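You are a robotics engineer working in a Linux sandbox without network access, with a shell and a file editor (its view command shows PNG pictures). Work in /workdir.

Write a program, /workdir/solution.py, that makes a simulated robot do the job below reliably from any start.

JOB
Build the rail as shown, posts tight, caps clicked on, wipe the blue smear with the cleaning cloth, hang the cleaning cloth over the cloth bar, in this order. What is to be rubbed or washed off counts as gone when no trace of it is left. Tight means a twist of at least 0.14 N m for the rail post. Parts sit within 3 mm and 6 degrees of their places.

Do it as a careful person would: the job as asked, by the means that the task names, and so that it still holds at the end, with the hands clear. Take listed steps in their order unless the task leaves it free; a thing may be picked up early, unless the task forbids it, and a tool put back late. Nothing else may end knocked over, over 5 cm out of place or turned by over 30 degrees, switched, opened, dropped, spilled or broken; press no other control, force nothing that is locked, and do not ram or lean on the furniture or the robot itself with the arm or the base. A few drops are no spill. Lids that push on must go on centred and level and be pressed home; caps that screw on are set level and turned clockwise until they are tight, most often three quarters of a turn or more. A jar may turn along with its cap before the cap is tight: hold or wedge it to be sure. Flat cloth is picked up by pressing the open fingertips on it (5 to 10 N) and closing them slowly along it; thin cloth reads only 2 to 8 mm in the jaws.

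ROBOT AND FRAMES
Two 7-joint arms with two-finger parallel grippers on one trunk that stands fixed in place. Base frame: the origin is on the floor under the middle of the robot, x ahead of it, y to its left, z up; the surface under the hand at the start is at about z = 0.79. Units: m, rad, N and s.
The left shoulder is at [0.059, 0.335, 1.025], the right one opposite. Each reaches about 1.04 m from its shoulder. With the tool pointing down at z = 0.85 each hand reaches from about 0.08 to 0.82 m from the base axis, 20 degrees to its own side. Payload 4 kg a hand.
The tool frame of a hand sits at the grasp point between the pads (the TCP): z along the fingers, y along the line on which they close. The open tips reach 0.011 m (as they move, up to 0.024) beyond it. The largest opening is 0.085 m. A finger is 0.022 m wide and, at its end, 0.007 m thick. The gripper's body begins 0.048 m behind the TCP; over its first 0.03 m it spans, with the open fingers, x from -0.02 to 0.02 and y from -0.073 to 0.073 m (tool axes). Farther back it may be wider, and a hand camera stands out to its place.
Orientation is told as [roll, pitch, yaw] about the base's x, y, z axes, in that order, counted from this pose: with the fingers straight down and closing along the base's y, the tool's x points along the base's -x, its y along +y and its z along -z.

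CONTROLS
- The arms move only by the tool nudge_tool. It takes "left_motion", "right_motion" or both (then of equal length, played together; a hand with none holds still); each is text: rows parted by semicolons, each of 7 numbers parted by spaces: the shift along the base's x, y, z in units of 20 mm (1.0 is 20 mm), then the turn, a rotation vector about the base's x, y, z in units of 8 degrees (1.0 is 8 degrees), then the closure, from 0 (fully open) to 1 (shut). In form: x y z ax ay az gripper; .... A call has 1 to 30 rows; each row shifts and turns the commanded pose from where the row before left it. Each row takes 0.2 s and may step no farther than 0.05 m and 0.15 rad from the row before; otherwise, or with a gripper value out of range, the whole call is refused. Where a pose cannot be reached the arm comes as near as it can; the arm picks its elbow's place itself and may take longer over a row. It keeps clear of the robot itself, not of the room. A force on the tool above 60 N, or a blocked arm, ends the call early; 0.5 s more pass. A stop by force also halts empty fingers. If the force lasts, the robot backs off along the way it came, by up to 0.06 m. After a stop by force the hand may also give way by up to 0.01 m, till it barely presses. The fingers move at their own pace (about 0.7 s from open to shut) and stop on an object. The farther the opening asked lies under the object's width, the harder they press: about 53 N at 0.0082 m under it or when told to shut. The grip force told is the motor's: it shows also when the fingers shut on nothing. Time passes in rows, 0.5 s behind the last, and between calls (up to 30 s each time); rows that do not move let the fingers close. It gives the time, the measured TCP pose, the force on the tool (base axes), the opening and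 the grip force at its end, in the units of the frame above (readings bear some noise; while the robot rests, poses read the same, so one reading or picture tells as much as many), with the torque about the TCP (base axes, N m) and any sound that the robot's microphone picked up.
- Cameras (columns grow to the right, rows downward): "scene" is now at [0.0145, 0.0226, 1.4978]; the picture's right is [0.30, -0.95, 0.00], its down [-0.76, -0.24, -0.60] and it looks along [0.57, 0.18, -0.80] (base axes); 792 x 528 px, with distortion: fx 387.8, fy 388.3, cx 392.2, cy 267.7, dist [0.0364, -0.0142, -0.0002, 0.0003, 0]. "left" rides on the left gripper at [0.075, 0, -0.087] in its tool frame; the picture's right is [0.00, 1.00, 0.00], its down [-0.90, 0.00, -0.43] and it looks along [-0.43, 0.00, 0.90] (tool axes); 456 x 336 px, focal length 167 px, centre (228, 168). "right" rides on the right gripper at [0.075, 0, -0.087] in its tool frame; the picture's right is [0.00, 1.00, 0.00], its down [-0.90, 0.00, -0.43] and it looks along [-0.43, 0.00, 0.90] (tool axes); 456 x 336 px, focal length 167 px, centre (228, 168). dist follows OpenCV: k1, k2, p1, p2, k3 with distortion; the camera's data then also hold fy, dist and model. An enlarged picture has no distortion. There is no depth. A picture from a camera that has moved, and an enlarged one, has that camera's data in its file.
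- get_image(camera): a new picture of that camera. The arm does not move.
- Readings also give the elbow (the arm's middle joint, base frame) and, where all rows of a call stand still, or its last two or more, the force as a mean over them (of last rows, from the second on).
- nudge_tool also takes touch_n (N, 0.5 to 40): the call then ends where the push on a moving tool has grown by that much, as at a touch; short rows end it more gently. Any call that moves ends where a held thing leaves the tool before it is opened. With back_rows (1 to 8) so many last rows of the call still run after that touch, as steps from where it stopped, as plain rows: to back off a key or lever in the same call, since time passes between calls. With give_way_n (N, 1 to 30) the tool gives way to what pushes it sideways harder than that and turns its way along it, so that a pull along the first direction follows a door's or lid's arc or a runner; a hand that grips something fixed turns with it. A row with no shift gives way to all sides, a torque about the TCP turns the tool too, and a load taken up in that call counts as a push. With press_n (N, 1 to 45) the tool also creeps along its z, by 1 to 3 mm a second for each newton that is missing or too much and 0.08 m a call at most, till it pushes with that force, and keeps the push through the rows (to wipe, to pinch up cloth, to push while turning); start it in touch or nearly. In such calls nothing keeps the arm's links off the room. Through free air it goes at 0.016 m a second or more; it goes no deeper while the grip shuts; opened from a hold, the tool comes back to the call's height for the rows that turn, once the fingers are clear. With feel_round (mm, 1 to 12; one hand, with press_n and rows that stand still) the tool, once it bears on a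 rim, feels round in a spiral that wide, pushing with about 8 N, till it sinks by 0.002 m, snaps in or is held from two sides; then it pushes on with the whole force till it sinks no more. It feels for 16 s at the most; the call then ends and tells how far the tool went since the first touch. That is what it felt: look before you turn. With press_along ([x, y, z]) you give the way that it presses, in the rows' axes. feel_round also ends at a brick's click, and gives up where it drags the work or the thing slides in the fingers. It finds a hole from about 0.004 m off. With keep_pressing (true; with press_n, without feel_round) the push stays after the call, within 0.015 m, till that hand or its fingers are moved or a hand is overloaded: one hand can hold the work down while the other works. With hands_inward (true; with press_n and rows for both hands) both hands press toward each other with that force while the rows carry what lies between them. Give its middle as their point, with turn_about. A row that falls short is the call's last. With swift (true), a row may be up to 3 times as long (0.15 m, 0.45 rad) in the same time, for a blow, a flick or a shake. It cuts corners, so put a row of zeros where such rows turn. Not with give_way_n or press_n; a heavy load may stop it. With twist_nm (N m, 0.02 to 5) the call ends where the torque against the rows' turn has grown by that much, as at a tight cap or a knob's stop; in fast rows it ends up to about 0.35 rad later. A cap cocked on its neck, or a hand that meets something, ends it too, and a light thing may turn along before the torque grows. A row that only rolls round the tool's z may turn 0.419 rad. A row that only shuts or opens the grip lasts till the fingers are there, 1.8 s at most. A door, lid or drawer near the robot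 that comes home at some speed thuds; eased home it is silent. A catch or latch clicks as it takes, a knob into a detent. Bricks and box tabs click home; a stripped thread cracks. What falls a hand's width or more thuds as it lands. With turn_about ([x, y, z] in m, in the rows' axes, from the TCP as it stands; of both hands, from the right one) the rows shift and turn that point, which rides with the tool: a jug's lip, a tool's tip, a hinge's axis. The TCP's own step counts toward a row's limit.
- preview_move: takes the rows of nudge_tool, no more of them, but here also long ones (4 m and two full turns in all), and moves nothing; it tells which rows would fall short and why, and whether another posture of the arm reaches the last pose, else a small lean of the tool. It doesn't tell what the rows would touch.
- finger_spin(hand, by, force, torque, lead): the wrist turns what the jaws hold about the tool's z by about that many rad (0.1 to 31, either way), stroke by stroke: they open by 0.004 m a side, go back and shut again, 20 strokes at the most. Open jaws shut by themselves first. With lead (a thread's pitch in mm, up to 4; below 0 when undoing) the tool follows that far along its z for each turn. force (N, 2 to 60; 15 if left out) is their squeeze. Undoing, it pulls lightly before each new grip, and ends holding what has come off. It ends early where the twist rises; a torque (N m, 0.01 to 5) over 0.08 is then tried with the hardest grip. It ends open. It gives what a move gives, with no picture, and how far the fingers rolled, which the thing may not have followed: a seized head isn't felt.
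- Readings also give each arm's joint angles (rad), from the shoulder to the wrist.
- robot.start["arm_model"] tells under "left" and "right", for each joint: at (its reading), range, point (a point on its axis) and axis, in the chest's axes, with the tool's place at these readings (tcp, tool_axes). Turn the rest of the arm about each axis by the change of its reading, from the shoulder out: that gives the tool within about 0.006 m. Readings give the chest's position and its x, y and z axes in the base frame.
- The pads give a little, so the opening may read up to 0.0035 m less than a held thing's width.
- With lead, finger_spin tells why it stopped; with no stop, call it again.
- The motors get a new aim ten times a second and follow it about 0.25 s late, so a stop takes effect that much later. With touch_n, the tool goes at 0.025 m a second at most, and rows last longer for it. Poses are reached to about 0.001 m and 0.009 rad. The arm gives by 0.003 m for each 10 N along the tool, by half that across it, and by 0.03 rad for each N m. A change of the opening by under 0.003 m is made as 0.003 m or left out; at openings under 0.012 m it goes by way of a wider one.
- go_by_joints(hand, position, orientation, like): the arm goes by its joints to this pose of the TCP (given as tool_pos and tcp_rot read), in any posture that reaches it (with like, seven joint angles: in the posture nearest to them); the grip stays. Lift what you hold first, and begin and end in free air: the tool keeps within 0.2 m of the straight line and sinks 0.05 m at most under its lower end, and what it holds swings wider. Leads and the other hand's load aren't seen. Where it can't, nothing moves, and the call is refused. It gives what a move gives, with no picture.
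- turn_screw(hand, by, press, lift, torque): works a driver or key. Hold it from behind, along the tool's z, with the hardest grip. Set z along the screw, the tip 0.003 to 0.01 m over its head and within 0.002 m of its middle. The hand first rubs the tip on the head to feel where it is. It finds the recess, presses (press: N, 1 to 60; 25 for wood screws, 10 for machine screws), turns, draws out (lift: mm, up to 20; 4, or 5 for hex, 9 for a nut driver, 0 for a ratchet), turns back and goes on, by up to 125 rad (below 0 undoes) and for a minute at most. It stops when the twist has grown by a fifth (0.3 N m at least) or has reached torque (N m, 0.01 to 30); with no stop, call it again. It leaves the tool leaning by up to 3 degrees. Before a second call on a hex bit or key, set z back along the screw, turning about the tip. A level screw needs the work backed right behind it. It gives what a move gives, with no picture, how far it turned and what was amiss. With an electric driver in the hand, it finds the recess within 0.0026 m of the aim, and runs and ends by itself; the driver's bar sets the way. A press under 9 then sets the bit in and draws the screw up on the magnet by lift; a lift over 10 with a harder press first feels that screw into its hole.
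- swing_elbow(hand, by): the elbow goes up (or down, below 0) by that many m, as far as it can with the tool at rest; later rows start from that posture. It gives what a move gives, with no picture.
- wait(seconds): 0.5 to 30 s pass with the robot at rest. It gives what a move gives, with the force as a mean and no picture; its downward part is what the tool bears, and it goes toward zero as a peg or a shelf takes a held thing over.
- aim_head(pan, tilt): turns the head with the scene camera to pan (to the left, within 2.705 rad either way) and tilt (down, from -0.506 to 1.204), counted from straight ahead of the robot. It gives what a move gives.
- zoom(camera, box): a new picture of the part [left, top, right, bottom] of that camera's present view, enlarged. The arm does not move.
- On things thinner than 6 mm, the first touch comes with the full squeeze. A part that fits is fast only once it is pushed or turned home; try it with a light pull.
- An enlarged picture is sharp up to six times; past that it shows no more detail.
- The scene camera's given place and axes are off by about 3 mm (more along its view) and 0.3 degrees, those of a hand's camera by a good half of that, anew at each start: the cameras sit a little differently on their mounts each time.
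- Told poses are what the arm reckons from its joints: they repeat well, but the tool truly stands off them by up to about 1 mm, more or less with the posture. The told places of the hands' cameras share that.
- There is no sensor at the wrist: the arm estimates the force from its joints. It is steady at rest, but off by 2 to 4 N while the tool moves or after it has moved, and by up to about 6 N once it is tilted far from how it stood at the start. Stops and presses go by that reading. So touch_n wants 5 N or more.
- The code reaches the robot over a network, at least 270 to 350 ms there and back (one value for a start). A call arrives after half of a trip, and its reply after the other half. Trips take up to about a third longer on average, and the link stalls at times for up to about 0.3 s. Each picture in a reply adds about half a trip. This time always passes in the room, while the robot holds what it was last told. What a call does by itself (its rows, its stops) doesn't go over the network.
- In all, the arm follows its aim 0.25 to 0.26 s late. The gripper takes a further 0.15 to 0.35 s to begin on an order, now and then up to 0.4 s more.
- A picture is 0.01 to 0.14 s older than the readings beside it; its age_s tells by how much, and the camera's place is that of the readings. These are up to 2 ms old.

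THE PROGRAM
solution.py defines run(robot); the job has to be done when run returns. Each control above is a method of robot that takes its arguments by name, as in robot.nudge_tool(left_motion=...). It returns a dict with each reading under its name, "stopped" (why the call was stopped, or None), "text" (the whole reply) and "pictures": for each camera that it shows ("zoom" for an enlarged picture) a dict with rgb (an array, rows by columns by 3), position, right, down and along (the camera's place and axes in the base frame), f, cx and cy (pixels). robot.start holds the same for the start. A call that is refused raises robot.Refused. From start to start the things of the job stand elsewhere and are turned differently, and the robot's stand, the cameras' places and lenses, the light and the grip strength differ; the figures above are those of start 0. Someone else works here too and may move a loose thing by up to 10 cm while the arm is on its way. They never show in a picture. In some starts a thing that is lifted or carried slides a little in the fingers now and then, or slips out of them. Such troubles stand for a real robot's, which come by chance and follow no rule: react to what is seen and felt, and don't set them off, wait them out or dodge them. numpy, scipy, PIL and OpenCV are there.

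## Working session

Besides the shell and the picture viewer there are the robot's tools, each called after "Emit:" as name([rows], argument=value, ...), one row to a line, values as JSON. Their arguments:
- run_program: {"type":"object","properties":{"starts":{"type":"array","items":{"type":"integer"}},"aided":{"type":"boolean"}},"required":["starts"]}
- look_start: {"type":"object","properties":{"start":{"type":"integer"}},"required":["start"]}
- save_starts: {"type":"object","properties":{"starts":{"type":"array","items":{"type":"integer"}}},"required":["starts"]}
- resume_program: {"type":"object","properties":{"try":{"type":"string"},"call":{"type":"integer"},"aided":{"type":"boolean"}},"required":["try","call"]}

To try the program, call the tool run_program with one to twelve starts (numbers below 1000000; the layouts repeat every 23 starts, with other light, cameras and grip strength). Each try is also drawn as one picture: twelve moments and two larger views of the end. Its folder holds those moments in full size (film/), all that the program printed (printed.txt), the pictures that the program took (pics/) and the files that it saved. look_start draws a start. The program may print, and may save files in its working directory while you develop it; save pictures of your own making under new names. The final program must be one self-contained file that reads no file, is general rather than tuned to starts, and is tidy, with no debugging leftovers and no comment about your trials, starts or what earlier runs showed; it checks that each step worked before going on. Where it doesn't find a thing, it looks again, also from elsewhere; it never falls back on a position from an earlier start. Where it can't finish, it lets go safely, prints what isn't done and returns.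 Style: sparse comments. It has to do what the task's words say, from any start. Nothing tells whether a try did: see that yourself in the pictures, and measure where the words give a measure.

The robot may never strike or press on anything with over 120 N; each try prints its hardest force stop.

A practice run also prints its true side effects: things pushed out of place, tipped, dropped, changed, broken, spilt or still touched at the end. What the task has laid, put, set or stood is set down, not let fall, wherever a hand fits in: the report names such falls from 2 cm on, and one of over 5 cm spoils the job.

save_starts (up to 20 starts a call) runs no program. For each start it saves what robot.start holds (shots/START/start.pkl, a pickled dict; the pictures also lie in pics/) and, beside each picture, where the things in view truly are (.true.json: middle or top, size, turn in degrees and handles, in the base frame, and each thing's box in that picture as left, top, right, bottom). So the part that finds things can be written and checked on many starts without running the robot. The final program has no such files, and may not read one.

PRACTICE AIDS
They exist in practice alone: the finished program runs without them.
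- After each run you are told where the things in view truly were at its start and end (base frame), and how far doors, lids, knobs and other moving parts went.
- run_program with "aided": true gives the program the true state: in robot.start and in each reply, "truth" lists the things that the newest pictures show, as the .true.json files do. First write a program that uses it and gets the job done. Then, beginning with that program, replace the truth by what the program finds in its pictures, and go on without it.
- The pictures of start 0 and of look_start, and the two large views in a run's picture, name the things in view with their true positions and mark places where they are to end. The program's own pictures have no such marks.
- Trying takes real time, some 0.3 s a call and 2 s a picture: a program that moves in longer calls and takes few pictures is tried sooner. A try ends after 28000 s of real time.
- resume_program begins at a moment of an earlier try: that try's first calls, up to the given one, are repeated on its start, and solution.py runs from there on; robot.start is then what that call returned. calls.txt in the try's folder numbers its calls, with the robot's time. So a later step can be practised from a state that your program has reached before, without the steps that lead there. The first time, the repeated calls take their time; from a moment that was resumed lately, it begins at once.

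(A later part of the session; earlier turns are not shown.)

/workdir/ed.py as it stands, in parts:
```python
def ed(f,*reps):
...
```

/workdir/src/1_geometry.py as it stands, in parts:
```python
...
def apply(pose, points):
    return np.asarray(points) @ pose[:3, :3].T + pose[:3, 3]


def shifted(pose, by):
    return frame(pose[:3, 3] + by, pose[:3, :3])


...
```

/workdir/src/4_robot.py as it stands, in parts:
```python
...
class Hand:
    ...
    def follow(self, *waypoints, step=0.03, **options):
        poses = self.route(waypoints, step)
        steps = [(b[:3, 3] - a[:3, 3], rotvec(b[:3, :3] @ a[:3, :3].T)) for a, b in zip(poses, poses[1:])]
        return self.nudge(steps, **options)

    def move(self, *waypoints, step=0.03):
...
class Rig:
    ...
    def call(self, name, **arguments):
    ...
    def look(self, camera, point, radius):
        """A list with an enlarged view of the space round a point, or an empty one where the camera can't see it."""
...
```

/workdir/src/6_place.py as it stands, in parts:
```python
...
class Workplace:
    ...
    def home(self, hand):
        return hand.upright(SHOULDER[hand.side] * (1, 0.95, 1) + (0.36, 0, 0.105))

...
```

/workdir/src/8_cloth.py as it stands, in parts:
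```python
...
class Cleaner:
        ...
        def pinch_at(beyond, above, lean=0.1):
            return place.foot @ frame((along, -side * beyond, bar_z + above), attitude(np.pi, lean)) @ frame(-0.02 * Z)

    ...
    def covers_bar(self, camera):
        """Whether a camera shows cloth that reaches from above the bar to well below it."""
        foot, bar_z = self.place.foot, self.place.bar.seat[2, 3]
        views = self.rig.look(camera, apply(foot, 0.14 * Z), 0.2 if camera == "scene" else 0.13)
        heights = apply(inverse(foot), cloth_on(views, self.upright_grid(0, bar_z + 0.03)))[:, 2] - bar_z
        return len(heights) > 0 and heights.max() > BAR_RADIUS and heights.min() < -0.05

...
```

View /tmp/m.png

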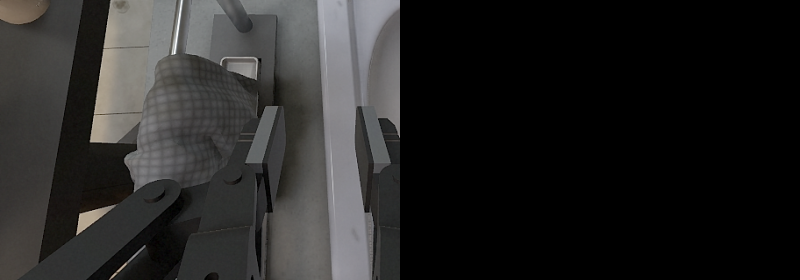

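```bash
cd /workdir && cat src/8_cloth.py
```

```text
# ---------------------------------------------------------------- wiping, and hanging up the cloth

BASIN_INSIDE = ((-0.18, 0.11), (-0.33, 0.34))
BOWL_MIDDLE, BOWL_HALF, BOWL_DEPTH = (-0.025, 0.095), (0.145, 0.225), 0.15
CLOTH_THICK, CLOTH_HALF, FOLD_FROM_MIDDLE, HEM = 0.014, 0.15, 0.037, 0.02
WIPE_FORCE, WIPE_OPENING, PINCH_OPENING = 10, 0.035, 0.05
WIPE_STROKES = ((-0.012, 0), (-0.012, 0.025), (-0.012, -0.02), (0.012, -0.02), (0.012, 0.025), (0, 0))


def largest_patch(mask, slimming):
    labels = ndimage.label(ndimage.binary_opening(ndimage.binary_fill_holes(mask), iterations=slimming))[0]
    return (labels > 0) & (labels == np.bincount(labels[labels > 0], minlength=1).argmax())


def cloth_on(views, grid, blockers=()):
    """The points of a grid at which one of the views shows the cloth, known by its check pattern."""
    found = (0.0, np.zeros((0, 3)))
    for view in views:
        image, seen = plan_view(view, grid, blockers)
        light = image.mean(-1) - cv2.GaussianBlur(image.mean(-1), (0, 0), 2)
        pattern = cv2.medianBlur(np.sqrt(np.maximum(cv2.cornerMinEigenVal(light, 5), 0)), 5) * seen
        plain = np.percentile(pattern[seen], 25) if seen.any() else np.inf
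        checked = cv2.erode(cv2.blur(pattern, (5, 5)), np.ones((17, 17)), borderValue=0).max()
        if checked > max(2.6 * plain, 0.12, found[0]):
            found = (checked, grid[ndimage.binary_erosion(largest_patch(pattern > 0.62 * checked, 6))])
    return found[1]


def blueness(view, grid, blockers=()):
    """How much bluer than its surroundings each point of a grid looks; NaN where it is hidden."""
    image, seen = plan_view(view, grid, blockers)
    blue = cv2.GaussianBlur(2 * np.log(image[..., 2] / image[..., 0]), (0, 0), 1.5)
    return np.where(seen, blue - np.median(blue[seen] if seen.any() else 0), np.nan)


class Cleaner:
    def __init__(self, place):
        self.place, self.rig, self.hand = place, place.rig, place.rig.hands["right"]
        self.smear = self.cloth = None
        self.wiped = self.hung = False
        self.pinches = self.lifts = 0

    def find_smear(self):
        basin = self.place.basin
        grid = apply(basin, plan_grid(BASIN_INSIDE, BASIN_DECK - COUNTER))
        for spot in (None, (-0.06, -0.24, 0), (-0.06, 0, 0)):
            views = self.look_down(apply(basin, spot)) if spot else self.rig.look("scene", basin[:3, 3], 0.3)
            for view in views:
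                points = grid[largest_patch(blueness(view, grid, self.place.things()) > 0.12, 2)]
                if len(points) > 150:
                    self.smear = points.mean(0)
                    return
        raise Setback("the blue smear is not to be seen")

    def look_down(self, point):
        hand, obstacles = self.place.use("right"), self.place.obstacles()
        poses = [frame(at_height(point - back * X, z), attitude(0, 0.25))
                 for z in (0.96, 1.07) for back in (0.1, 0.04, 0.16)]
        pose = cheapest(enumerate(poses), lambda pose: effort("right", pose),
                        lambda pose: crowding(obstacles, pose, FULL_OPENING))[1]
        if pose is None:
            raise Setback("there is no place to look from")
        hand.open_to(WIPE_OPENING)
        self.place.travel(pose)
        return self.rig.look("right", point, 0.16)

    def sunk_in_bowl(self, grid):
        across = (apply(inverse(self.place.basin), grid)[..., :2] - BOWL_MIDDLE) / BOWL_HALF
        return grid - BOWL_DEPTH * np.sqrt(np.maximum(1 - (across ** 2).sum(-1, keepdims=True), 0)) * Z

    def cloth_near(self, point, views):
        grid = plan_grid([(middle - 0.2, middle + 0.2) for middle in point[:2]], BASIN_DECK + CLOTH_THICK)
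        points = cloth_on(views, self.sunk_in_bowl(grid), self.place.things()[len(FOOT.solids) + 1:])
        if len(points) < 600:
            raise Setback("the cleaning cloth is not where it was")
        return points

    def find_cloth(self):
        """The points that the lying cloth covers: sought by the head's camera, measured by the hand's."""
        place = self.place
        grid = apply(place.basin, plan_grid(((-0.5, 0.12), (-0.4, 0.34)), CLOTH_THICK))
        for _ in range(2):
            views = [view for x in (0, -0.33) for view in self.rig.look("scene", apply(place.basin, x * X), 0.3)]
            points = cloth_on(views, self.sunk_in_bowl(grid))
            if len(points) > 600:
                return self.cloth_near(points.mean(0), self.look_down(points.mean(0) - 0.03 * X))
            place.park()
        raise Setback("the cleaning cloth is not to be found")

    def reach(self, points, opening, facings=(0.0,)):
        """The (cost, tool pose) with the fingertips at the first point, leaning so that they reach the others too."""
        options, obstacles = [], self.place.obstacles()
        for facing, lean in itertools.product(facings, (0.1, 0.2, 0.3, 0.4, 0.5, -0.15, -0.4)):
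            poses = [frame(point, attitude(facing, lean)) @ frame(-tip_reach(opening) * Z) for point in points]
            way_down = [shifted(poses[0], above * Z) for above in (0.08, 0.12, 0.16)]
            options.append((effort("right", *poses) + abs(lean - 0.1) + abs(facing), poses + way_down))
        cost, poses = cheapest(options, lambda poses: sum(crowding(obstacles, pose, opening) for pose in poses))
        return cost, poses and poses[0]

    def wipe(self):
        """Press on the cloth, rub it to and fro over the smear, slide it off again and look for what is left."""
        if self.smear is None:
            self.find_smear()
        hand, start, rest = self.hand, self.find_cloth().mean(0), self.smear + (0.105, -0.015, 0)
        hover = self.reach([at_height(start, 0.855), at_height(self.smear, 0.825)], WIPE_OPENING)[1]
        if hover is None:
            raise Setback("the cleaning cloth is out of reach")
        self.place.travel(hover)
        hand.shift(-0.1 * Z, step=0.005, touch_n=TOUCH + 1)
        spots, steps = [start] + [self.smear + (x, y, 0) for x, y in WIPE_STROKES] + [rest], []
        for a, b in zip(spots, spots[1:]):
            count = int(apart(a, b) / 0.018) + 1
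            steps += [(at_height(b - a, 0) / count, 0 * Z)] * count
        hand.nudge(steps, press_n=WIPE_FORCE)
        hand.shift(0.05 * Z, step=0.025)
        views = self.look_down(self.smear + 0.065 * X)
        self.cloth = self.cloth_near(rest, views)
        grid = plan_grid([(middle - 0.036, middle + 0.036) for middle in self.smear[:2]], BASIN_DECK)
        is_bare = np.linalg.norm(self.cloth - self.smear, axis=1).min() > 0.035
        traces = blueness(views[0], grid)[np.linalg.norm(grid - self.smear, axis=2) < 0.033]
        self.wiped = is_bare and (traces < 0.05).all()

    def holds_cloth(self):
        return self.hand.closure == 1 and self.hand.opening > 0.0015

    def take_cloth(self):
        """Pinch the cloth at a corner, that of its fold where it can be reached, and lift it so that it falls open."""
        hand, points, self.cloth = self.hand, self.find_cloth() if self.cloth is None else self.cloth, None
        middle, inset = points.mean(0), 0.017 + 0.01 * min(self.pinches, 3)
        self.pinches += 1
        corners = [points[np.argmax(points @ level(way))] for way in FACINGS[::3]]
        spots = [(-100 * (apart(corner, middle) + (corner - middle) @ (0.3, 0.3, -1)),
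                  corner + inset * unit(middle - corner)) for corner in corners]

        def approach(spot):
            return self.reach([at_height(spot, z) for z in (0.84, 0.82, 0.9)], PINCH_OPENING, (0.0, 1.5, -1.5))

        spot = cheapest(spots, lambda spot: approach(spot)[0])[1]
        if spot is None:
            raise Setback("the cleaning cloth is out of reach")
        hover = approach(spot)[1]
        hand.open_to(PINCH_OPENING)
        self.place.travel(shifted(hover, 0.015 * Z))
        hand.shift((spot[2] - 0.09 - hand.pose[2, 3]) * Z, step=0.006, touch_n=TOUCH)
        hand.open_to(0)
        hand.follow(shifted(hover, 0.02 * Z))
        if not self.holds_cloth():
            raise Setback("the jaws did not close on the cleaning cloth")
        self.lifts += 1
        inward = min(0.0, self.place.basin[0, 3] - 0.06 - hover[0, 3])
        aloft = at_height(hover[:3, 3] + inward * X, 1.1)
        tops = [frame(aloft, attitude(heading(hover[:3, 0]), lean)) for lean in LEANS]
        self.place.travel(min(tops, key=lambda top: strain("right", top)))

    def upright_grid(self, y, top):
        """A grid in a plane along the bar, from a height over the foot downward."""
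        grid = plan_grid(((-top, 0.0), (-0.17, 0.17)), y)
        return apply(self.place.foot, grid[..., [1, 2, 0]] * (1, 1, -1))

    def drape(self):
        """Carry the cloth over the bar till half of it has passed: the short flap, if it is held at its fold."""
        hand, place, bar_z = self.hand, self.place, self.place.bar.seat[2, 3]
        place.track_rail()
        side, along = np.sign(apply(inverse(place.foot), hand.pose[:3, 3])[1]), 0.0

        def pinch_at(beyond, above, lean=0.1):
            return place.foot @ frame((along, -side * beyond, bar_z + above), attitude(np.pi, lean)) @ frame(-0.02 * Z)

        lean = min((0.1, 0.25, 0.4, 0.55), key=lambda lean: strain("right", pinch_at(-0.08, 0.125, lean)) + lean)
        gap = abs(apply(inverse(place.foot), hand.pose[:3, 3])[1])
        behind = pinch_at(-0.12, 0.11, lean + 0.15)
        hand.follow(shifted(hand.pose, side * max(0.12 - gap, 0) * place.foot[:3, 1]),
                    behind, pinch_at(-0.07, 0.125, lean), step=0.04)
        place.track_rail()
        pinch = apply(inverse(place.foot) @ hand.pose, 0.02 * Z)
        hanging = cloth_on(self.rig.look("scene", hand.pose[:3, 3] - 0.15 * Z, 0.2), self.upright_grid(*pinch[1:]))
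        length = CLOTH_HALF + FOLD_FROM_MIDDLE
        if len(hanging):
            hanging = apply(inverse(place.foot), hanging) - pinch
            along = np.clip(-hanging[:, 0].mean(), -0.04, 0.04)
            length = max(length, HEM - np.percentile(hanging[:, 2], 1))
        if self.lifts == 1 and length < 0.24:
            span = FOLD_FROM_MIDDLE
            hand.follow(pinch_at(-0.07, 0.125, lean), pinch_at(0, 0.125, lean), pinch_at(0.06, 0.11), step=0.02)
            arc = [pinch_at(0.03, 0.1)]
        else:
            span = length / 2
            arc = [pinch_at(-0.07, span, lean), pinch_at(0.015, span, lean)]
        hand.follow(*arc, pinch_at(0.75 * span, 0.75 * span), pinch_at(span, 0.01), step=0.012)
        hand.open_to(0.03)
        hand.follow(shifted(hand.pose, 0.07 * Z - 0.01 * side * place.foot[:3, 1]), behind, step=0.04)
        self.rig.call("wait", seconds=4)
        is_seen_from_behind = self.covers_bar("right")
        hand.move(place.home(hand), step=0.04)
        self.hung = is_seen_from_behind and self.covers_bar("scene")

    def covers_bar(self, camera):
        """Whether a camera shows cloth that reaches from above the bar to well below it."""
        foot, bar_z = self.place.foot, self.place.bar.seat[2, 3]
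        views = self.rig.look(camera, apply(foot, 0.14 * Z), 0.2 if camera == "scene" else 0.13)
        heights = apply(inverse(foot), cloth_on(views, self.upright_grid(0, bar_z + 0.03)))[:, 2] - bar_z
        return len(heights) > 0 and heights.max() > BAR_RADIUS and heights.min() < -0.05

    def hang(self):
        if not self.holds_cloth():
            self.take_cloth()
        self.drape()

    def put_down(self):
        if self.holds_cloth():
            self.place.travel(frame(at_height(self.smear + 0.04 * X, 1.05), attitude(0, 0.4)))
            self.hand.shift(-0.21 * Z, touch_n=TOUCH)
            self.hand.open_to(WIPE_OPENING)

    def recover(self):
        self.cloth = None
        if not self.holds_cloth():
            self.hand.open_to(WIPE_OPENING)
        self.hand.shift(0.04 * Z * (self.hand.pose[2, 3] < 1.05))
```

```bash
cd /workdir && diff src_028_backup/8_cloth.py src/8_cloth.py; cat ed.py; cat mk; cat src/9_main.py
```

```text
6c6,7
< CLOTH_THICK, CLOTH_HALF, HEM = 0.014, 0.15, 0.02
---
> BOWL_MIDDLE, BOWL_HALF, BOWL_DEPTH = (-0.025, 0.095), (0.145, 0.225), 0.15
> CLOTH_THICK, CLOTH_HALF, FOLD_FROM_MIDDLE, HEM = 0.014, 0.15, 0.037, 0.02
42c43
<         self.pinches = 0
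---
>         self.pinches = self.lifts = 0
47,48c48,49
<         for y in (None, -0.24, 0.0):
<             views = self.rig.look("scene", basin[:3, 3], 0.3) if y is None else self.look_down(apply(basin, (-0.06, y, 0)))
---
>         for spot in (None, (-0.06, -0.24, 0), (-0.06, 0, 0)):
>             views = self.look_down(apply(basin, spot)) if spot else self.rig.look("scene", basin[:3, 3], 0.3)
58,59c59,62
<         poses = [frame(at_height(point - back * X, z), attitude(0, 0.25)) for z in (0.96, 1.07) for back in (0.1, 0.04, 0.16)]
<         pose = cheapest(enumerate(poses), lambda pose: crowding(obstacles, pose, FULL_OPENING) + effort("right", pose))[1]
---
>         poses = [frame(at_height(point - back * X, z), attitude(0, 0.25))
>                  for z in (0.96, 1.07) for back in (0.1, 0.04, 0.16)]
>         pose = cheapest(enumerate(poses), lambda pose: effort("right", pose),
>                         lambda pose: crowding(obstacles, pose, FULL_OPENING))[1]
65a69,72
>     def sunk_in_bowl(self, grid):
>         across = (apply(inverse(self.place.basin), grid)[..., :2] - BOWL_MIDDLE) / BOWL_HALF
>         return grid - BOWL_DEPTH * np.sqrt(np.maximum(1 - (across ** 2).sum(-1, keepdims=True), 0)) * Z
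> 
68c75
<         points = cloth_on(views, grid, self.place.things()[len(FOOT.solids) + 1:])
---
>         points = cloth_on(views, self.sunk_in_bowl(grid), self.place.things()[len(FOOT.solids) + 1:])
79c86
<             points = cloth_on(views, grid)
---
>             points = cloth_on(views, self.sunk_in_bowl(grid))
86c93
<         """The (cost, tool pose) with the fingertips at the first point, leaning so that they can go to the others too."""
---
>         """The (cost, tool pose) with the fingertips at the first point, leaning so that they reach the others too."""
88c95
<         for facing, lean in itertools.product(facings, (0.1, 0.2, 0.3, 0.4, 0.5)):
---
>         for facing, lean in itertools.product(facings, (0.1, 0.2, 0.3, 0.4, 0.5, -0.15, -0.4)):
90c97,98
<             options.append((effort("right", *poses) + lean + abs(facing), poses))
---
>             way_down = [shifted(poses[0], above * Z) for above in (0.08, 0.12, 0.16)]
>             options.append((effort("right", *poses) + abs(lean - 0.1) + abs(facing), poses + way_down))
114c122,123
<         self.wiped = is_bare and (blueness(views[0], grid)[np.linalg.norm(grid - self.smear, axis=2) < 0.033] < 0.05).all()
---
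>         traces = blueness(views[0], grid)[np.linalg.norm(grid - self.smear, axis=2) < 0.033]
>         self.wiped = is_bare and (traces < 0.05).all()
125,126c134,135
<         spots = [(-100 * (apart(corner, middle) + (corner - middle) @ (0.3, 0.3, 0)), corner + inset * unit(middle - corner))
<                  for corner in corners]
---
>         spots = [(-100 * (apart(corner, middle) + (corner - middle) @ (0.3, 0.3, -1)),
>                   corner + inset * unit(middle - corner)) for corner in corners]
137c146
<         hand.shift(-0.16 * Z, step=0.006, touch_n=TOUCH)
---
>         hand.shift((spot[2] - 0.09 - hand.pose[2, 3]) * Z, step=0.006, touch_n=TOUCH)
141a151
>         self.lifts += 1
143c153,154
<         tops = [frame(at_height(hover[:3, 3] + inward * X, 1.1), attitude(heading(hover[:3, 0]), lean)) for lean in LEANS]
---
>         aloft = at_height(hover[:3, 3] + inward * X, 1.1)
>         tops = [frame(aloft, attitude(heading(hover[:3, 0]), lean)) for lean in LEANS]
152c163
<         """Carry the cloth against the bar, so high that only its long flap stays behind, and lower it till it is even."""
---
>         """Carry the cloth over the bar till half of it has passed: the short flap, if it is held at its fold."""
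161a173
>         behind = pinch_at(-0.12, 0.11, lean + 0.15)
163c175
<                     pinch_at(-0.12, 0.11, lean + 0.15), pinch_at(-0.07, 0.125, lean), step=0.04)
---
>                     behind, pinch_at(-0.07, 0.125, lean), step=0.04)
167c179
<         span = 0.037
---
>         length = CLOTH_HALF + FOLD_FROM_MIDDLE
170,173c182,191
<             along, length = np.clip(-hanging[:, 0].mean(), -0.04, 0.04), HEM - np.percentile(hanging[:, 2], 1)
<             span = length - CLOTH_HALF if length > 0.24 else span
<         hand.follow(pinch_at(-0.07, 0.125, lean), pinch_at(0, 0.125, lean), pinch_at(0.06, 0.11), step=0.02)
<         hand.follow(pinch_at(0.03, max(0.1, span)), pinch_at(0.75 * span, 0.75 * span), pinch_at(span, 0.01), step=0.012)
---
>             along = np.clip(-hanging[:, 0].mean(), -0.04, 0.04)
>             length = max(length, HEM - np.percentile(hanging[:, 2], 1))
>         if self.lifts == 1 and length < 0.24:
>             span = FOLD_FROM_MIDDLE
>             hand.follow(pinch_at(-0.07, 0.125, lean), pinch_at(0, 0.125, lean), pinch_at(0.06, 0.11), step=0.02)
>             arc = [pinch_at(0.03, 0.1)]
>         else:
>             span = length / 2
>             arc = [pinch_at(-0.07, span, lean), pinch_at(0.015, span, lean)]
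>         hand.follow(*arc, pinch_at(0.75 * span, 0.75 * span), pinch_at(span, 0.01), step=0.012)
175c193
<         hand.move(shifted(hand.pose, 0.07 * Z - 0.01 * side * place.foot[:3, 1]), place.home(hand), step=0.04)
---
>         hand.follow(shifted(hand.pose, 0.07 * Z - 0.01 * side * place.foot[:3, 1]), behind, step=0.04)
177,189c195,204
<         self.hung = self.covers_bar()
< 
<     def covers_bar(self):
<         """Whether the head's camera shows cloth that hangs from the bar and hides a stretch of it."""
<         place, bar_z = self.place, self.place.bar.seat[2, 3]
<         views, grid = self.rig.look("scene", apply(place.foot, 0.13 * Z), 0.2), self.upright_grid(0, bar_z + 0.03)
<         points = apply(inverse(place.foot), cloth_on(views, grid))
<         on_bar = points[np.abs(points[:, 2] - bar_z) < BAR_RADIUS, 0]
<         if not len(on_bar) or points[:, 2].min() > bar_z - 0.06:
<             return False
<         ends = np.percentile(on_bar, (10, 90))
<         stretch = Shape(BAR.name, [rod(ends[0] * X, ends[1] * X + 0.001 * X, BAR_RADIUS)], [], [])
<         return fit(stretch, place.bar.pose, views, (0, 0.002, 0.002, 0, 0, 0)).support < 0.5
---
>         is_seen_from_behind = self.covers_bar("right")
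>         hand.move(place.home(hand), step=0.04)
>         self.hung = is_seen_from_behind and self.covers_bar("scene")
> 
>     def covers_bar(self, camera):
>         """Whether a camera shows cloth that reaches from above the bar to well below it."""
>         foot, bar_z = self.place.foot, self.place.bar.seat[2, 3]
>         views = self.rig.look(camera, apply(foot, 0.14 * Z), 0.2 if camera == "scene" else 0.13)
>         heights = apply(inverse(foot), cloth_on(views, self.upright_grid(0, bar_z + 0.03)))[:, 2] - bar_z
>         return len(heights) > 0 and heights.max() > BAR_RADIUS and heights.min() < -0.05
def ed(f,*reps):
    import glob; f=glob.glob(f'/workdir/src/{f}*')[0] if isinstance(f,int) else f
    s=open(f).read()
    for a,b in zip(reps[::2],reps[1::2]):
        if '...' in a and a.count('\n')==0 and a not in s:
            x,y=a.split('...'); assert s.count(x)==1,(x,s.count(x)); i=s.index(x); j=s.index(y,i+1) if y else len(s); s=s[:i]+b+s[j:]
        else:
            assert s.count(a)==1,(a,s.count(a)); s=s.replace(a,b)
    open(f,'w').write(s)
#!/bin/bash
cd /workdir; cat src/[1-9]*.py "$@" > solution.py; python3 chk.py; wc -l solution.py


# ---------------------------------------------------------------- the job

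def run(robot):
    place = Workplace(Rig(robot))
    builder, cleaner = Builder(place), Cleaner(place)
    to_do = ["build the rail", "wipe the blue smear", "hang the cleaning cloth over the bar"]
    try:
        place.prepare()
        with suppress(Setback):
            cleaner.find_smear()
        builder.build()
        to_do.pop(0)
        persist(cleaner.wipe, lambda: cleaner.wiped, cleaner.recover, tries=6)
        to_do.pop(0)
        persist(cleaner.hang, lambda: cleaner.hung, cleaner.recover, tries=8)
    except Setback as setback:
        for step in (builder.put_down, cleaner.put_down, place.park):
            with suppress(Setback):
                step()
        print(f"Stopped: {setback}. Not done: {', '.join(to_do)}.")
    else:
        print("The rail is built, the smear is wiped off and the cloth hangs over the bar.")
```

```bash
cd /workdir && python3 - <<'E'
from ed import ed
ed(8,"""        hand.follow(shifted(hand.pose, 0.07 * Z - 0.01 * side * place.foot[:3, 1]), behind, step=0.04)
        self.rig.call("wait", seconds=4)
        is_seen_from_behind = self.covers_bar("right")
        hand.move(place.home(hand), step=0.04)
        self.hung = is_seen_from_behind and self.covers_bar("scene")
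""","""        hand.move(shifted(hand.pose, 0.07 * Z - 0.01 * side * place.foot[:3, 1]), place.home(hand), step=0.04)
        self.rig.call("wait", seconds=4)
        self.hung = self.covers_bar()
""",
'''    def covers_bar(self, camera):
        """Whether a camera shows cloth that reaches from above the bar to well below it."""''',
'''    def covers_bar(self):
        """Whether the head's camera shows cloth that reaches from above the bar to well below it."""''',
'''self.rig.look(camera, apply(foot, 0.14 * Z), 0.2 if camera == "scene" else 0.13)''','''self.rig.look("scene", apply(foot, 0.13 * Z), 0.2)''',
"""        behind = pinch_at(-0.12, 0.11, lean + 0.15)
""","",
"""                    behind, pinch_at(-0.07""","""                    pinch_at(-0.12, 0.11, lean + 0.15), pinch_at(-0.07""")
E
grep -n "BAR_RADIUS =\|BAR_RADIUS," src/*.py | head -3; awk 'length>120' src/*.py; ./mk; cat src/1_geometry.py src/2_vision.py
```

```text
src/1_geometry.py:24:BAR_RADIUS, EYE_RADIUS, CAP_RADIUS, CAP_HEIGHT = 0.006, 0.0125, 0.0123, 0.0168
src/3_search.py:128:        cradled = search(eyes + [rectangle(0.352, 2 * BAR_RADIUS, 0)], rest + 0.016, views, 3, blockers)
src/5_planning.py:24:    Handling(BAR, 2 * BAR_RADIUS, 0.0, X, [(x * X, 60 * abs(x)) for x in np.linspace(-0.04, 0.04, 5)],
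unused: ['STUD_TOP']
unused methods: []
long lines: []
1841 solution.py
"""Build the cloth rail, wipe the blue smear and hang the cloth over the bar."""
import itertools
from collections import namedtuple
from contextlib import suppress
from dataclasses import dataclass, replace
from functools import lru_cache, partial

import cv2
import numpy as np
from scipy import fft, ndimage
from scipy.spatial.transform import Rotation

X, Y, Z = np.eye(3)
TOOL_DOWN = np.diag([-1.0, 1.0, -1.0])

SHOULDER = {"left": np.array([0.059, 0.335, 1.025]), "right": np.array([0.059, -0.335, 1.025])}
UPPER_ARM, FOREARM, WRIST = 0.4208, 0.3143, 0.3095
FULL_OPENING = 0.085

COUNTER, BASIN_DECK = 0.79, 0.794
BOARD_THICK, FOOT_THICK, RECESS_FLOOR = 0.008, 0.014, 0.008
STUD_X, STUD_TOP, THREAD_LENGTH, THREAD_PITCH = 0.186, 0.028, 0.005, 1.25
POST_RADIUS, POST_BODY, POST_LENGTH, PIN_RADIUS = 0.0125, 0.18, 0.203, 0.004
BAR_RADIUS, EYE_RADIUS, CAP_RADIUS, CAP_HEIGHT = 0.006, 0.0125, 0.0123, 0.0168
TRAY_WIDTH, TRAY_HEIGHT, TRAY_WALL = 0.054, 0.018, 0.0025


# ---------------------------------------------------------------- geometry

def unit(v):
    return v / np.maximum(np.linalg.norm(v, axis=-1, keepdims=True), 1e-12)


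def turn(vector):
    return Rotation.from_rotvec(vector).as_matrix()


def rotvec(matrix):
    return Rotation.from_matrix(matrix).as_rotvec()


def frame(position=(0, 0, 0), axes=np.eye(3)):
    pose = np.eye(4)
    pose[:3, :3], pose[:3, 3] = axes, position
    return pose


def inverse(pose):
    return frame(-pose[:3, :3].T @ pose[:3, 3], pose[:3, :3].T)


def apply(pose, points):
    return np.asarray(points) @ pose[:3, :3].T + pose[:3, 3]


def shifted(pose, by):
    return frame(pose[:3, 3] + by, pose[:3, :3])


def at_height(point, z):
    return np.array([point[0], point[1], z])


def apart(a, b):
    """Level distance between two points."""
    return float(np.hypot(a[0] - b[0], a[1] - b[1]))


def heading(v):
    return float(np.arctan2(v[1], v[0]))


def level(angle):
    return np.array([np.cos(angle), np.sin(angle), 0.0])


def angle_between(a, b):
    return float(np.arctan2(np.linalg.norm(np.cross(a, b)), a @ b))


def swing(a, b):
    """Rotation vector of the shortest turn from a to b."""
    return unit(np.cross(a, b)) * angle_between(a, b)


def wrap(angle):
    return (angle + np.pi) % (2 * np.pi) - np.pi


def circle(radius, z=0.0, x=0.0, count=48):
    a = np.arange(count) * 2 * np.pi / count
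    return np.column_stack([x + radius * np.cos(a), radius * np.sin(a), np.full(count, z)])


def rectangle(length, width, z, corner=0.0):
    points = []
    for k, (sx, sy) in enumerate([(1, 1), (-1, 1), (-1, -1), (1, -1)]):
        centre = np.array([sx * (length / 2 - corner), sy * (width / 2 - corner), z])
        points += [centre + corner * level((k + s) * np.pi / 2) for s in np.linspace(0, 1, 6 if corner else 1)]
    return np.array(points)


class Solid:
    """A box, or a cylinder about its own z."""

    def __init__(self, pose, half, is_round=False):
        self.pose, self.half, self.is_round = pose, np.asarray(half, float), is_round

    def moved(self, pose):
        return Solid(pose @ self.pose, self.half, self.is_round)

    def local(self, points):
        return (points - self.pose[:3, 3]) @ self.pose[:3, :3]

    def distance(self, points):
        q = np.abs(self.local(points))
        if self.is_round:
            q[..., 0], q[..., 1] = np.hypot(q[..., 0], q[..., 1]), 0
        q -= self.half
        outside = np.maximum(q, 0)
        inside = np.minimum(np.maximum(np.maximum(q[..., 0], q[..., 1]), q[..., 2]), 0)
        return np.sqrt(np.einsum("...i,...i", outside, outside)) + inside

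    def hides(self, eye, points, grow=0.0):
        origin, half = self.local(eye), self.half + grow
        ray = self.local(points) - origin + 1e-12
        a, b = (-half - origin) / ray, (half - origin) / ray
        enter, leave = np.minimum(a, b).max(-1), np.maximum(a, b).min(-1)
        if self.is_round:
            square = ray[..., 0] ** 2 + ray[..., 1] ** 2
            middle = -(ray[..., :2] @ origin[:2]) / square
            root = np.sqrt(np.maximum(middle ** 2 - (origin[:2] @ origin[:2] - half[0] ** 2) / square, 0))
            enter, leave = np.maximum(enter, middle - root), np.minimum(leave, middle + root)
        return (enter < leave) & (leave > 0) & (enter < 1)

    def corners(self):
        if self.is_round:
            return apply(self.pose, np.vstack([circle(self.half[0], s * self.half[2]) for s in (-1, 1)]))
        return apply(self.pose, np.array(list(itertools.product((-1, 1), repeat=3))) * self.half)

    def surface(self, spacing):
        axes = [np.linspace(-h, h, int(2 * h / spacing) + 2) for h in self.half]
        if self.is_round:
            count = max(6, int(2 * np.pi * self.half[0] / spacing))
            return apply(self.pose, np.vstack([circle(self.half[0], z, count=count) for z in axes[2]]))
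        grid = np.stack(np.meshgrid(*axes), -1).reshape(-1, 3)
        return apply(self.pose, grid[(np.abs(grid) > self.half - 1e-9).any(1)])


def box(x, y, z):
    low, high = np.array([x, y, z], float).T
    return Solid(frame((low + high) / 2), np.abs(high - low) / 2)


def slab(length, width, low, high):
    return box((-length / 2, length / 2), (-width / 2, width / 2), (low, high))


def rod(a, b, radius):
    a, b = np.asarray(a, float), np.asarray(b, float)
    return Solid(frame((a + b) / 2, turn(swing(Z, unit(b - a)))), (radius, radius, np.linalg.norm(b - a) / 2), True)


class Shape:
    """How a thing looks: its solids, rims as (loop, side it is seen from), and sights as (point, radius) to zoom on."""

    def __init__(self, name, solids, rims, sights, hulls=None):
        self.name, self.solids, self.rims, self.sights = name, solids, rims, sights
        self.hulls = [s.corners() for s in solids] if hulls is None else hulls
        self.corners = np.vstack([s.corners() for s in solids])
        self.middle = solids[0].pose[:3, 3]

    def at(self, pose):
        return [s.moved(pose) for s in self.solids]

    def joined(self, other, pose):
        rims = [(apply(pose, loop), side) for loop, side in other.rims]
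        hulls = [apply(pose, hull) for hull in other.hulls]
        return Shape(self.name, self.solids + other.at(pose), self.rims + rims, self.sights, self.hulls + hulls)


# ---------------------------------------------------------------- models of the things and of the hand

STUDS = (-STUD_X, STUD_X)
FOOT = Shape("rail foot",
             [slab(0.412, 0.096, 0, FOOT_THICK)] + [rod((x, 0, FOOT_THICK), (x, 0, STUD_TOP), 0.004) for x in STUDS],
             [(rectangle(0.412, 0.096, FOOT_THICK), 1), (rectangle(0.264, 0.058, FOOT_THICK), 1)],
             [((x, 0, FOOT_THICK), 0.09) for x in (-0.14, 0.14)])
TRAY = Shape("drip tray", [slab(0.26, TRAY_WIDTH, 0, TRAY_HEIGHT)],
             [(rectangle(0.26, TRAY_WIDTH, TRAY_HEIGHT, 0.008), 1), (rectangle(0.255, 0.049, TRAY_HEIGHT, 0.006), 1)],
             [((x, 0, 0.01), 0.065) for x in (-0.09, 0.09)], hulls=[])
POST = Shape("rail post", [rod(0 * Z, POST_BODY * Z, POST_RADIUS), rod(POST_BODY * Z, POST_LENGTH * Z, PIN_RADIUS)],
             [(circle(0.0118, POST_BODY), 1), (circle(0.003, POST_LENGTH), 1), (circle(0.0118), -1)],
             [(0.025 * Z, 0.045), (0.18 * Z, 0.035)],
             [np.vstack([circle(POST_RADIUS, z) for z in (0.0007, POST_BODY - 0.0007)]),
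              np.vstack([circle(PIN_RADIUS, z) for z in (POST_BODY, POST_LENGTH - 0.001)]
                        + [circle(0.003, POST_LENGTH)])])
POST_PIN = Shape("post's pin", POST.solids, [], [], POST.hulls[1:])
BAR = Shape("cloth bar",
            [rod(-0.176 * X, 0.176 * X, BAR_RADIUS)] + [rod((x, 0, -0.006), (x, 0, 0.006), EYE_RADIUS) for x in STUDS],
            [(circle(r, side * 0.006, x), side) for r in (EYE_RADIUS, 0.0056) for side in (-1, 1) for x in STUDS],
            [(x * X, 0.04) for x in STUDS])
CAP = Shape("end cap", [rod(-CAP_HEIGHT / 2 * Z, CAP_HEIGHT / 2 * Z, CAP_RADIUS)],
            [], [(0 * Z, 0.035)],
            [np.vstack([circle(CAP_RADIUS, -CAP_HEIGHT / 2)]
                       + [circle(0.01 + 0.0023 * np.cos(a), 0.0061 + 0.0023 * np.sin(a))
                          for a in np.linspace(0, np.pi / 2, 4)])])
CAP_HOLE = Shape("cap's hole", CAP.solids, [(circle(0.0053, -CAP_HEIGHT / 2), -1)], [], hulls=[])
BOARD = Shape("parts board", [slab(0.41, 0.19, 0, BOARD_THICK - 0.0005)], [(rectangle(0.409, 0.189, BOARD_THICK), 1)],
              [(x * X, 0.13) for x in (-0.11, 0.11)])

# What stands on and round the board, in its frame: pegs and cradles, then the leaflet and the toiletries behind.
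PEGS = ((0.14, 0.058, 0), (0.07, 0.058, 0))
OPEN_SPOTS = ((-0.05, 0.045), (0.0, 0.045), (0.0, 0.0), (0.04, -0.01), (0.15, -0.005))
BOARD_FITTINGS = ([rod(peg, at_height(peg, 0.022), 0.005) for peg in PEGS]
                  + [box((x - 0.006, x + 0.006), (-0.091, -0.049), (0, 0.022)) for x in (-0.115, 0.115)])
BYSTANDERS = [box((-0.66, -0.212), (-0.115, 0.09), (0, 0.268)), box((-0.7, -0.06), (0.33, 0.6), (0, 0.3))]

# The furniture, from the middle of the basin: counter top, rims, tap, walls and cabinet.
BASIN_OUTLINE = rectangle(0.478, 0.817, 0.02)
COUNTER_TOP, BASIN_AREA = box((-0.503, 0.245), (-0.166, 1.3), (-0.3, 0)), slab(0.42, 0.76, -0.3, 0)
FURNITURE = [COUNTER_TOP, slab(0.478, 0.817, 0, BASIN_DECK - COUNTER),
             box((-0.239, -0.187), (-0.408, 0.408), (0, 0.026)), box((0.12, 0.239), (-0.408, 0.408), (0, 0.026)),
             box((-0.239, 0.239), (0.36, 0.408), (0, 0.026)), box((-0.239, 0.239), (-0.408, -0.34), (0, 0.026)),
             box((0.02, 0.239), (0.05, 0.12), (0, 0.2)), box((0.2, 0.5), (-0.5, 1.3), (0, 1.2)),
             box((-0.8, 0.3), (-0.7, -0.415), (-0.8, 1.2))]

TRUNK = [rod(shoulder - 0.3 * Z, shoulder + 0.2 * Z, 0.1) for shoulder in SHOULDER.values()]


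def tip_reach(opening):
    """How far the fingertips stand beyond the TCP."""
    return float(np.sqrt(0.0571 ** 2 - (opening / 2 - 0.006) ** 2)) - 0.0331


def finger_solids(opening):
    tip, inner = tip_reach(opening), opening / 2
    return [box((-0.011, 0.011), (s * inner, s * (inner + thick)), (tip - 0.038, tip - back))
            for s in (-1, 1) for thick, back in ((0.007, 0), (0.014, 0.008))]


def hand_solids(opening):
    tip, inner = tip_reach(opening), opening / 2
    links = [box((-0.018, 0.018), (s * inner / 2, s * outer), (-0.095, front)) for s in (-1, 1)
             for outer, front in ((inner + 0.033, tip - 0.04), (0.05 + inner / 2, -0.05))]
    return links + [box((-0.02, 0.02), (-0.04, 0.04), (-0.1, -0.048)), rod(-0.095 * Z, -0.26 * Z, 0.039),
                    box((-0.056, -0.03), (-0.022, 0.022), (-0.118, -0.08)),
                    box((0.03, 0.078), (-0.047, 0.047), (-0.165, -0.14)), rod(-0.255 * Z, -0.36 * Z, 0.065)]


CAMERA_BLOCK = box((0.05, 0.098), (-0.014, 0.014), (-0.12, -0.078))


@lru_cache(maxsize=None)
def hand_points(opening):
    """Points on the hand's surface, in tool axes."""
    return np.vstack([s.surface(0.006) for s in finger_solids(opening)]
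                     + [s.surface(0.016) for s in hand_solids(opening) + [CAMERA_BLOCK]])


# ---------------------------------------------------------------- pictures and model fitting

Fit = namedtuple("Fit", "pose quality support evidence")
AIM_DOUBT = 0.001


class View:
    """An undistorted picture with its camera, and the parts of the robot that may block it."""

    def __init__(self, picture, correction, blockers):
        self.rgb, self.blockers, self.correction = picture["rgb"], blockers, correction
        axes = np.column_stack([picture[k] for k in ("right", "down", "along")])
        self.told = frame(picture["position"], turn(rotvec(axes)))
        self.f = np.array([picture["f"], picture.get("fy", picture["f"])])
        self.centre = np.array([picture["cx"], picture["cy"]]) - 0.5
        self.tone = cv2.GaussianBlur(np.sqrt(self.rgb.astype(np.float32) + 4), (0, 0), 0.9)

    @property
    def pose(self):
        return self.told @ self.correction

    @property
    def eye(self):
        return self.pose[:3, 3]

    def project(self, points):
        local = apply(inverse(self.pose), points)
        return self.centre + self.f * local[..., :2] / np.maximum(local[..., 2:], 1e-3)

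    def shows(self, points, blockers=()):
        uv, eye = self.project(points), self.eye
        seen = ((uv > 2) & (uv < np.array(self.rgb.shape[1::-1]) - 3)).all(-1)
        for solid in self.blockers:
            doubt = min(0.008, 0.12 * solid.half.max()) * np.linalg.norm(solid.pose[:3, 3] - eye)
            seen[seen] = ~solid.hides(eye, points[seen], doubt)
        for solid in blockers:
            seen[seen] = ~solid.hides(eye, points[seen])
        return seen

    def read(self, image, points):
        return lookup(image, self.project(points))


def lookup(image, uv):
    return cv2.remap(image, uv.astype(np.float32), None, cv2.INTER_LINEAR, borderMode=cv2.BORDER_REPLICATE)


def outline(shape, pose, view, blockers=(), spacing=5.0):
    """Points on the edges of a shape that the view should show, and their normals in the picture."""
    loops = [apply(pose, loop) for loop, side in shape.rims
             if side * unit(view.eye - apply(pose, loop[0])) @ pose[:3, 2] > 0.15]
    for cloud in shape.hulls:
        cloud = apply(pose, cloud)
        loops.append(cloud[cv2.convexHull(view.project(cloud).astype(np.float32), returnPoints=False)[:, 0]])
    points, normals = [np.zeros((0, 3))], [np.zeros((0, 2))]
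    for loop in loops:
        loop = np.vstack([loop, loop[:1]])
        steps = np.diff(view.project(loop), axis=0)
        run = np.concatenate([[0], np.cumsum(np.minimum(np.linalg.norm(steps, axis=1), 1500))])
        at = np.arange(spacing / 2, run[-1], spacing)
        points.append(np.column_stack([np.interp(at, run, loop[:, k]) for k in range(3)]))
        normals.append(unit(steps[np.searchsorted(run, at) - 1])[:, ::-1] * (1, -1))
    points, normals = np.vstack(points), np.vstack(normals)
    seen = view.shows(points, blockers)
    for solid in shape.at(pose) if len(shape.solids) > 1 else ():
        seen &= ~solid.hides(view.eye, points, -0.0004)
    return points[seen], normals[seen]


class Edges:
    """The picture's edges that lie within reach of a shape's outline; offsets are metres at the shape."""

    def __init__(self, shape, pose, view, reach, blockers=()):
        self.points, normals = outline(shape, pose, view, blockers)
        self.local = apply(inverse(view.pose), self.points)
        self.pixel = self.local[:, 2] / view.f[0]
        self.slope = np.column_stack([normals, -(normals * self.local[:, :2]).sum(1) / self.local[:, 2]])
        self.gradient = self.slope @ view.pose[:3, :3].T
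        self.offsets = self.strength = np.zeros((0, 6))
        if not len(self.points):
            return
        half = int(np.clip(reach / np.median(self.pixel), 6, 70))
        across = np.arange(-half - 2, half + 3)
        uv = view.project(self.points)[:, None] + across[:, None] * normals[:, None]
        along = normals[:, None, ::-1] * (1, -1)
        profile = sum(lookup(view.tone, uv + k * along) for k in (-2.5, -1.25, 0, 1.25, 2.5))
        step = np.linalg.norm(profile[:, 2:] - profile[:, :-2], axis=2)
        before, peak, after = step[:, :-2], step[:, 1:-1], step[:, 2:]
        floor = 3.5 * np.percentile(step, 30) + 0.15
        strength = np.where((peak > before) & (peak >= after), peak ** 2 / (peak ** 2 + floor ** 2), 0)
        strength *= np.sqrt(peak / (ndimage.maximum_filter1d(peak, 9, axis=1) + 1e-6))
        place = across[2:-2] + 0.5 * (before - after) / np.minimum(before - 2 * peak + after, -1e-6)
        best = np.argsort(-strength, axis=1)[:, :6]
        self.strength = np.take_along_axis(strength, best, 1)
        self.offsets = np.clip(np.take_along_axis(place, best, 1), -99, 99) * self.pixel[:, None]

    def jacobian(self, about):
        """Change of the offsets with a shift and turn of the shape in the given frame."""
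        axes = about[:3, :3]
        return np.hstack([self.gradient @ axes, np.cross(self.points - about[:3, 3], self.gradient) @ axes])


def descend(changes, widths, jacobian, offsets, strength, spread, so_far):
    """Pull each of several trial changes onto the edges near it; gives them with each point's match."""
    outer = (jacobian[:, :, None] * jacobian[:, None]).reshape(len(jacobian), -1)
    for width in widths:
        miss = offsets[:, None] - (changes @ jacobian.T).astype(np.float32)
        matches = strength[:, None] / (1 + miss * miss / np.float32(3 * width ** 2)) ** 2
        match, share = matches.max(0), matches * matches
        mean_miss = (share * miss).sum(0) / (share.sum(0) + 1e-20)
        pull = (match * mean_miss) @ jacobian - 9 * (changes + so_far) / spread ** 2
        stiffness = (match @ outer).reshape(-1, len(spread), len(spread)) + np.diag(9 / spread ** 2)
        changes = changes + np.linalg.solve(stiffness, pull[..., None])[..., 0]
    return changes, match


def solve(jacobian, edges, spread, so_far, explore):
    """The change of the unknowns that lays most of the outline on edges, and how well each point then lies on one."""
    fine = np.maximum(1.1 * np.concatenate([e.pixel for e in edges]), 0.0004)[:, None]
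    offsets = np.ascontiguousarray((np.vstack([e.offsets for e in edges]) / fine).T, np.float32)
    strength = np.ascontiguousarray(np.vstack([e.strength for e in edges]).T, np.float32)
    jacobian, best = jacobian / fine, np.zeros((4, len(spread)))
    rng = np.random.default_rng(len(fine))
    for scale in (1.0, 0.6, 0.3) if explore else ():
        some = np.sort(rng.permutation(len(fine))[:300])
        scatter = explore * scale * spread * rng.standard_normal((60, len(spread)))
        trials = np.vstack([best, np.repeat(best, 15, 0) + scatter])
        trials, match = descend(trials, (4, 3, 2, 1.5, 1.5, 1.2, 1.2), jacobian[some], offsets.take(some, 1),
                                strength.take(some, 1), spread, so_far)
        best = trials[np.argsort(0.002 * (((trials + so_far) / spread) ** 2).sum(1) - match.mean(1))[:4]]
    best, match = descend(best[:1], (1.5, 1.2, 1, 1, 1, 1), jacobian, offsets, strength, spread, so_far)
    return best[0], match[0]


def fit(shape, pose, views, spread, about=None, blockers=()):
    """Refine a pose on the views' edges. spread: its doubt in x, y, z and about them, in the frame `about`."""
    about = frame(apply(pose, shape.middle)) if about is None else about
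    size = np.linalg.norm(apply(pose, shape.corners) - about[:3, 3], axis=1).max()
    # Each camera place may be a little off, so each gets a small shift of its own.
    eyes, eye_of = np.unique(np.reshape([view.eye.round(2) for view in views], (-1, 3)), axis=0, return_inverse=True)
    slack = np.repeat(AIM_DOUBT * np.linalg.norm(eyes - about[:3, 3], axis=1), 3)
    spread, so_far = np.concatenate([np.maximum(spread, 1e-5), slack]), np.zeros(6 + len(slack))
    for explore in (1.0, 0.7, 0.3, 0):
        reach = 0.002 + 2 * explore * np.hypot(spread[:3].max(), size * spread[3:6].max())
        edges = [Edges(shape, shifted(pose, so_far[6 + 3 * k:9 + 3 * k]), view, reach, blockers)
                 for view, k in zip(views, eye_of.ravel())]
        if sum(len(e.points) for e in edges) < 15:
            return Fit(pose, 0.0, 0.0, 0.0)
        rows = [np.hstack([e.jacobian(about), np.kron(np.eye(len(eyes))[k], e.gradient)])
                for e, k in zip(edges, eye_of.ravel())]
        change, match = solve(np.vstack(rows), edges, spread, so_far, explore)
        moved = about @ frame(change[:3], turn(change[3:6]))
        pose, about = moved @ inverse(about) @ pose, frame(moved[:3, 3], about[:3, :3])
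        so_far += change
    # The quality is that of the worst-supported axis, so a long thing can't pass on its long edges alone.
    bearing = (np.vstack([e.gradient for e in edges]) @ pose[:3, :3]) ** 2
    quality = ((match @ bearing + 5 * match.mean()) / (bearing.sum(0) + 5)).min()
    return Fit(pose, float(quality), float(match.mean()), float((match - 0.3).sum()))


def fit_camera(things, views, spread, loose=False):
    """Correct the camera that took the views, in place; with loose, the things' places are fitted along."""
    poses = [pose for _, pose in things]
    spread = np.concatenate([spread] + [np.array([0.004, 0.004, 0.02]) * (1 if loose else 0.03)] * len(things))
    so_far = np.zeros(len(spread))
    for explore in (1.0, 0.4, 0, 0):
        edges, rows = [], []
        for view, k in itertools.product(views, range(len(things))):
            others = [s for j, (shape, _) in enumerate(things) if j != k for s in shape.at(poses[j])]
            found = Edges(things[k][0], poses[k], view, 0.003 + 4 * explore * spread[0], others)
            row = np.zeros((len(found.points), len(spread)))
            row[:, :3], row[:, 3:6] = -found.slope, -np.cross(found.local, found.slope)
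            row[:, 6 + 3 * k:9 + 3 * k] = found.jacobian(frame(poses[k][:3, 3]))[:, [0, 1, 5]]
            edges.append(found)
            rows.append(row)
        change, match = solve(np.vstack(rows), edges, spread, so_far, explore)
        views[0].correction[:] = views[0].correction @ frame(change[:3], turn(change[3:6]))
        poses = [frame(pose[:3, 3] + (dx, dy, 0), turn(angle * Z) @ pose[:3, :3])
                 for pose, (dx, dy, angle) in zip(poses, change[6:].reshape(-1, 3))]
        so_far += change
    return poses, float(match.mean())
```

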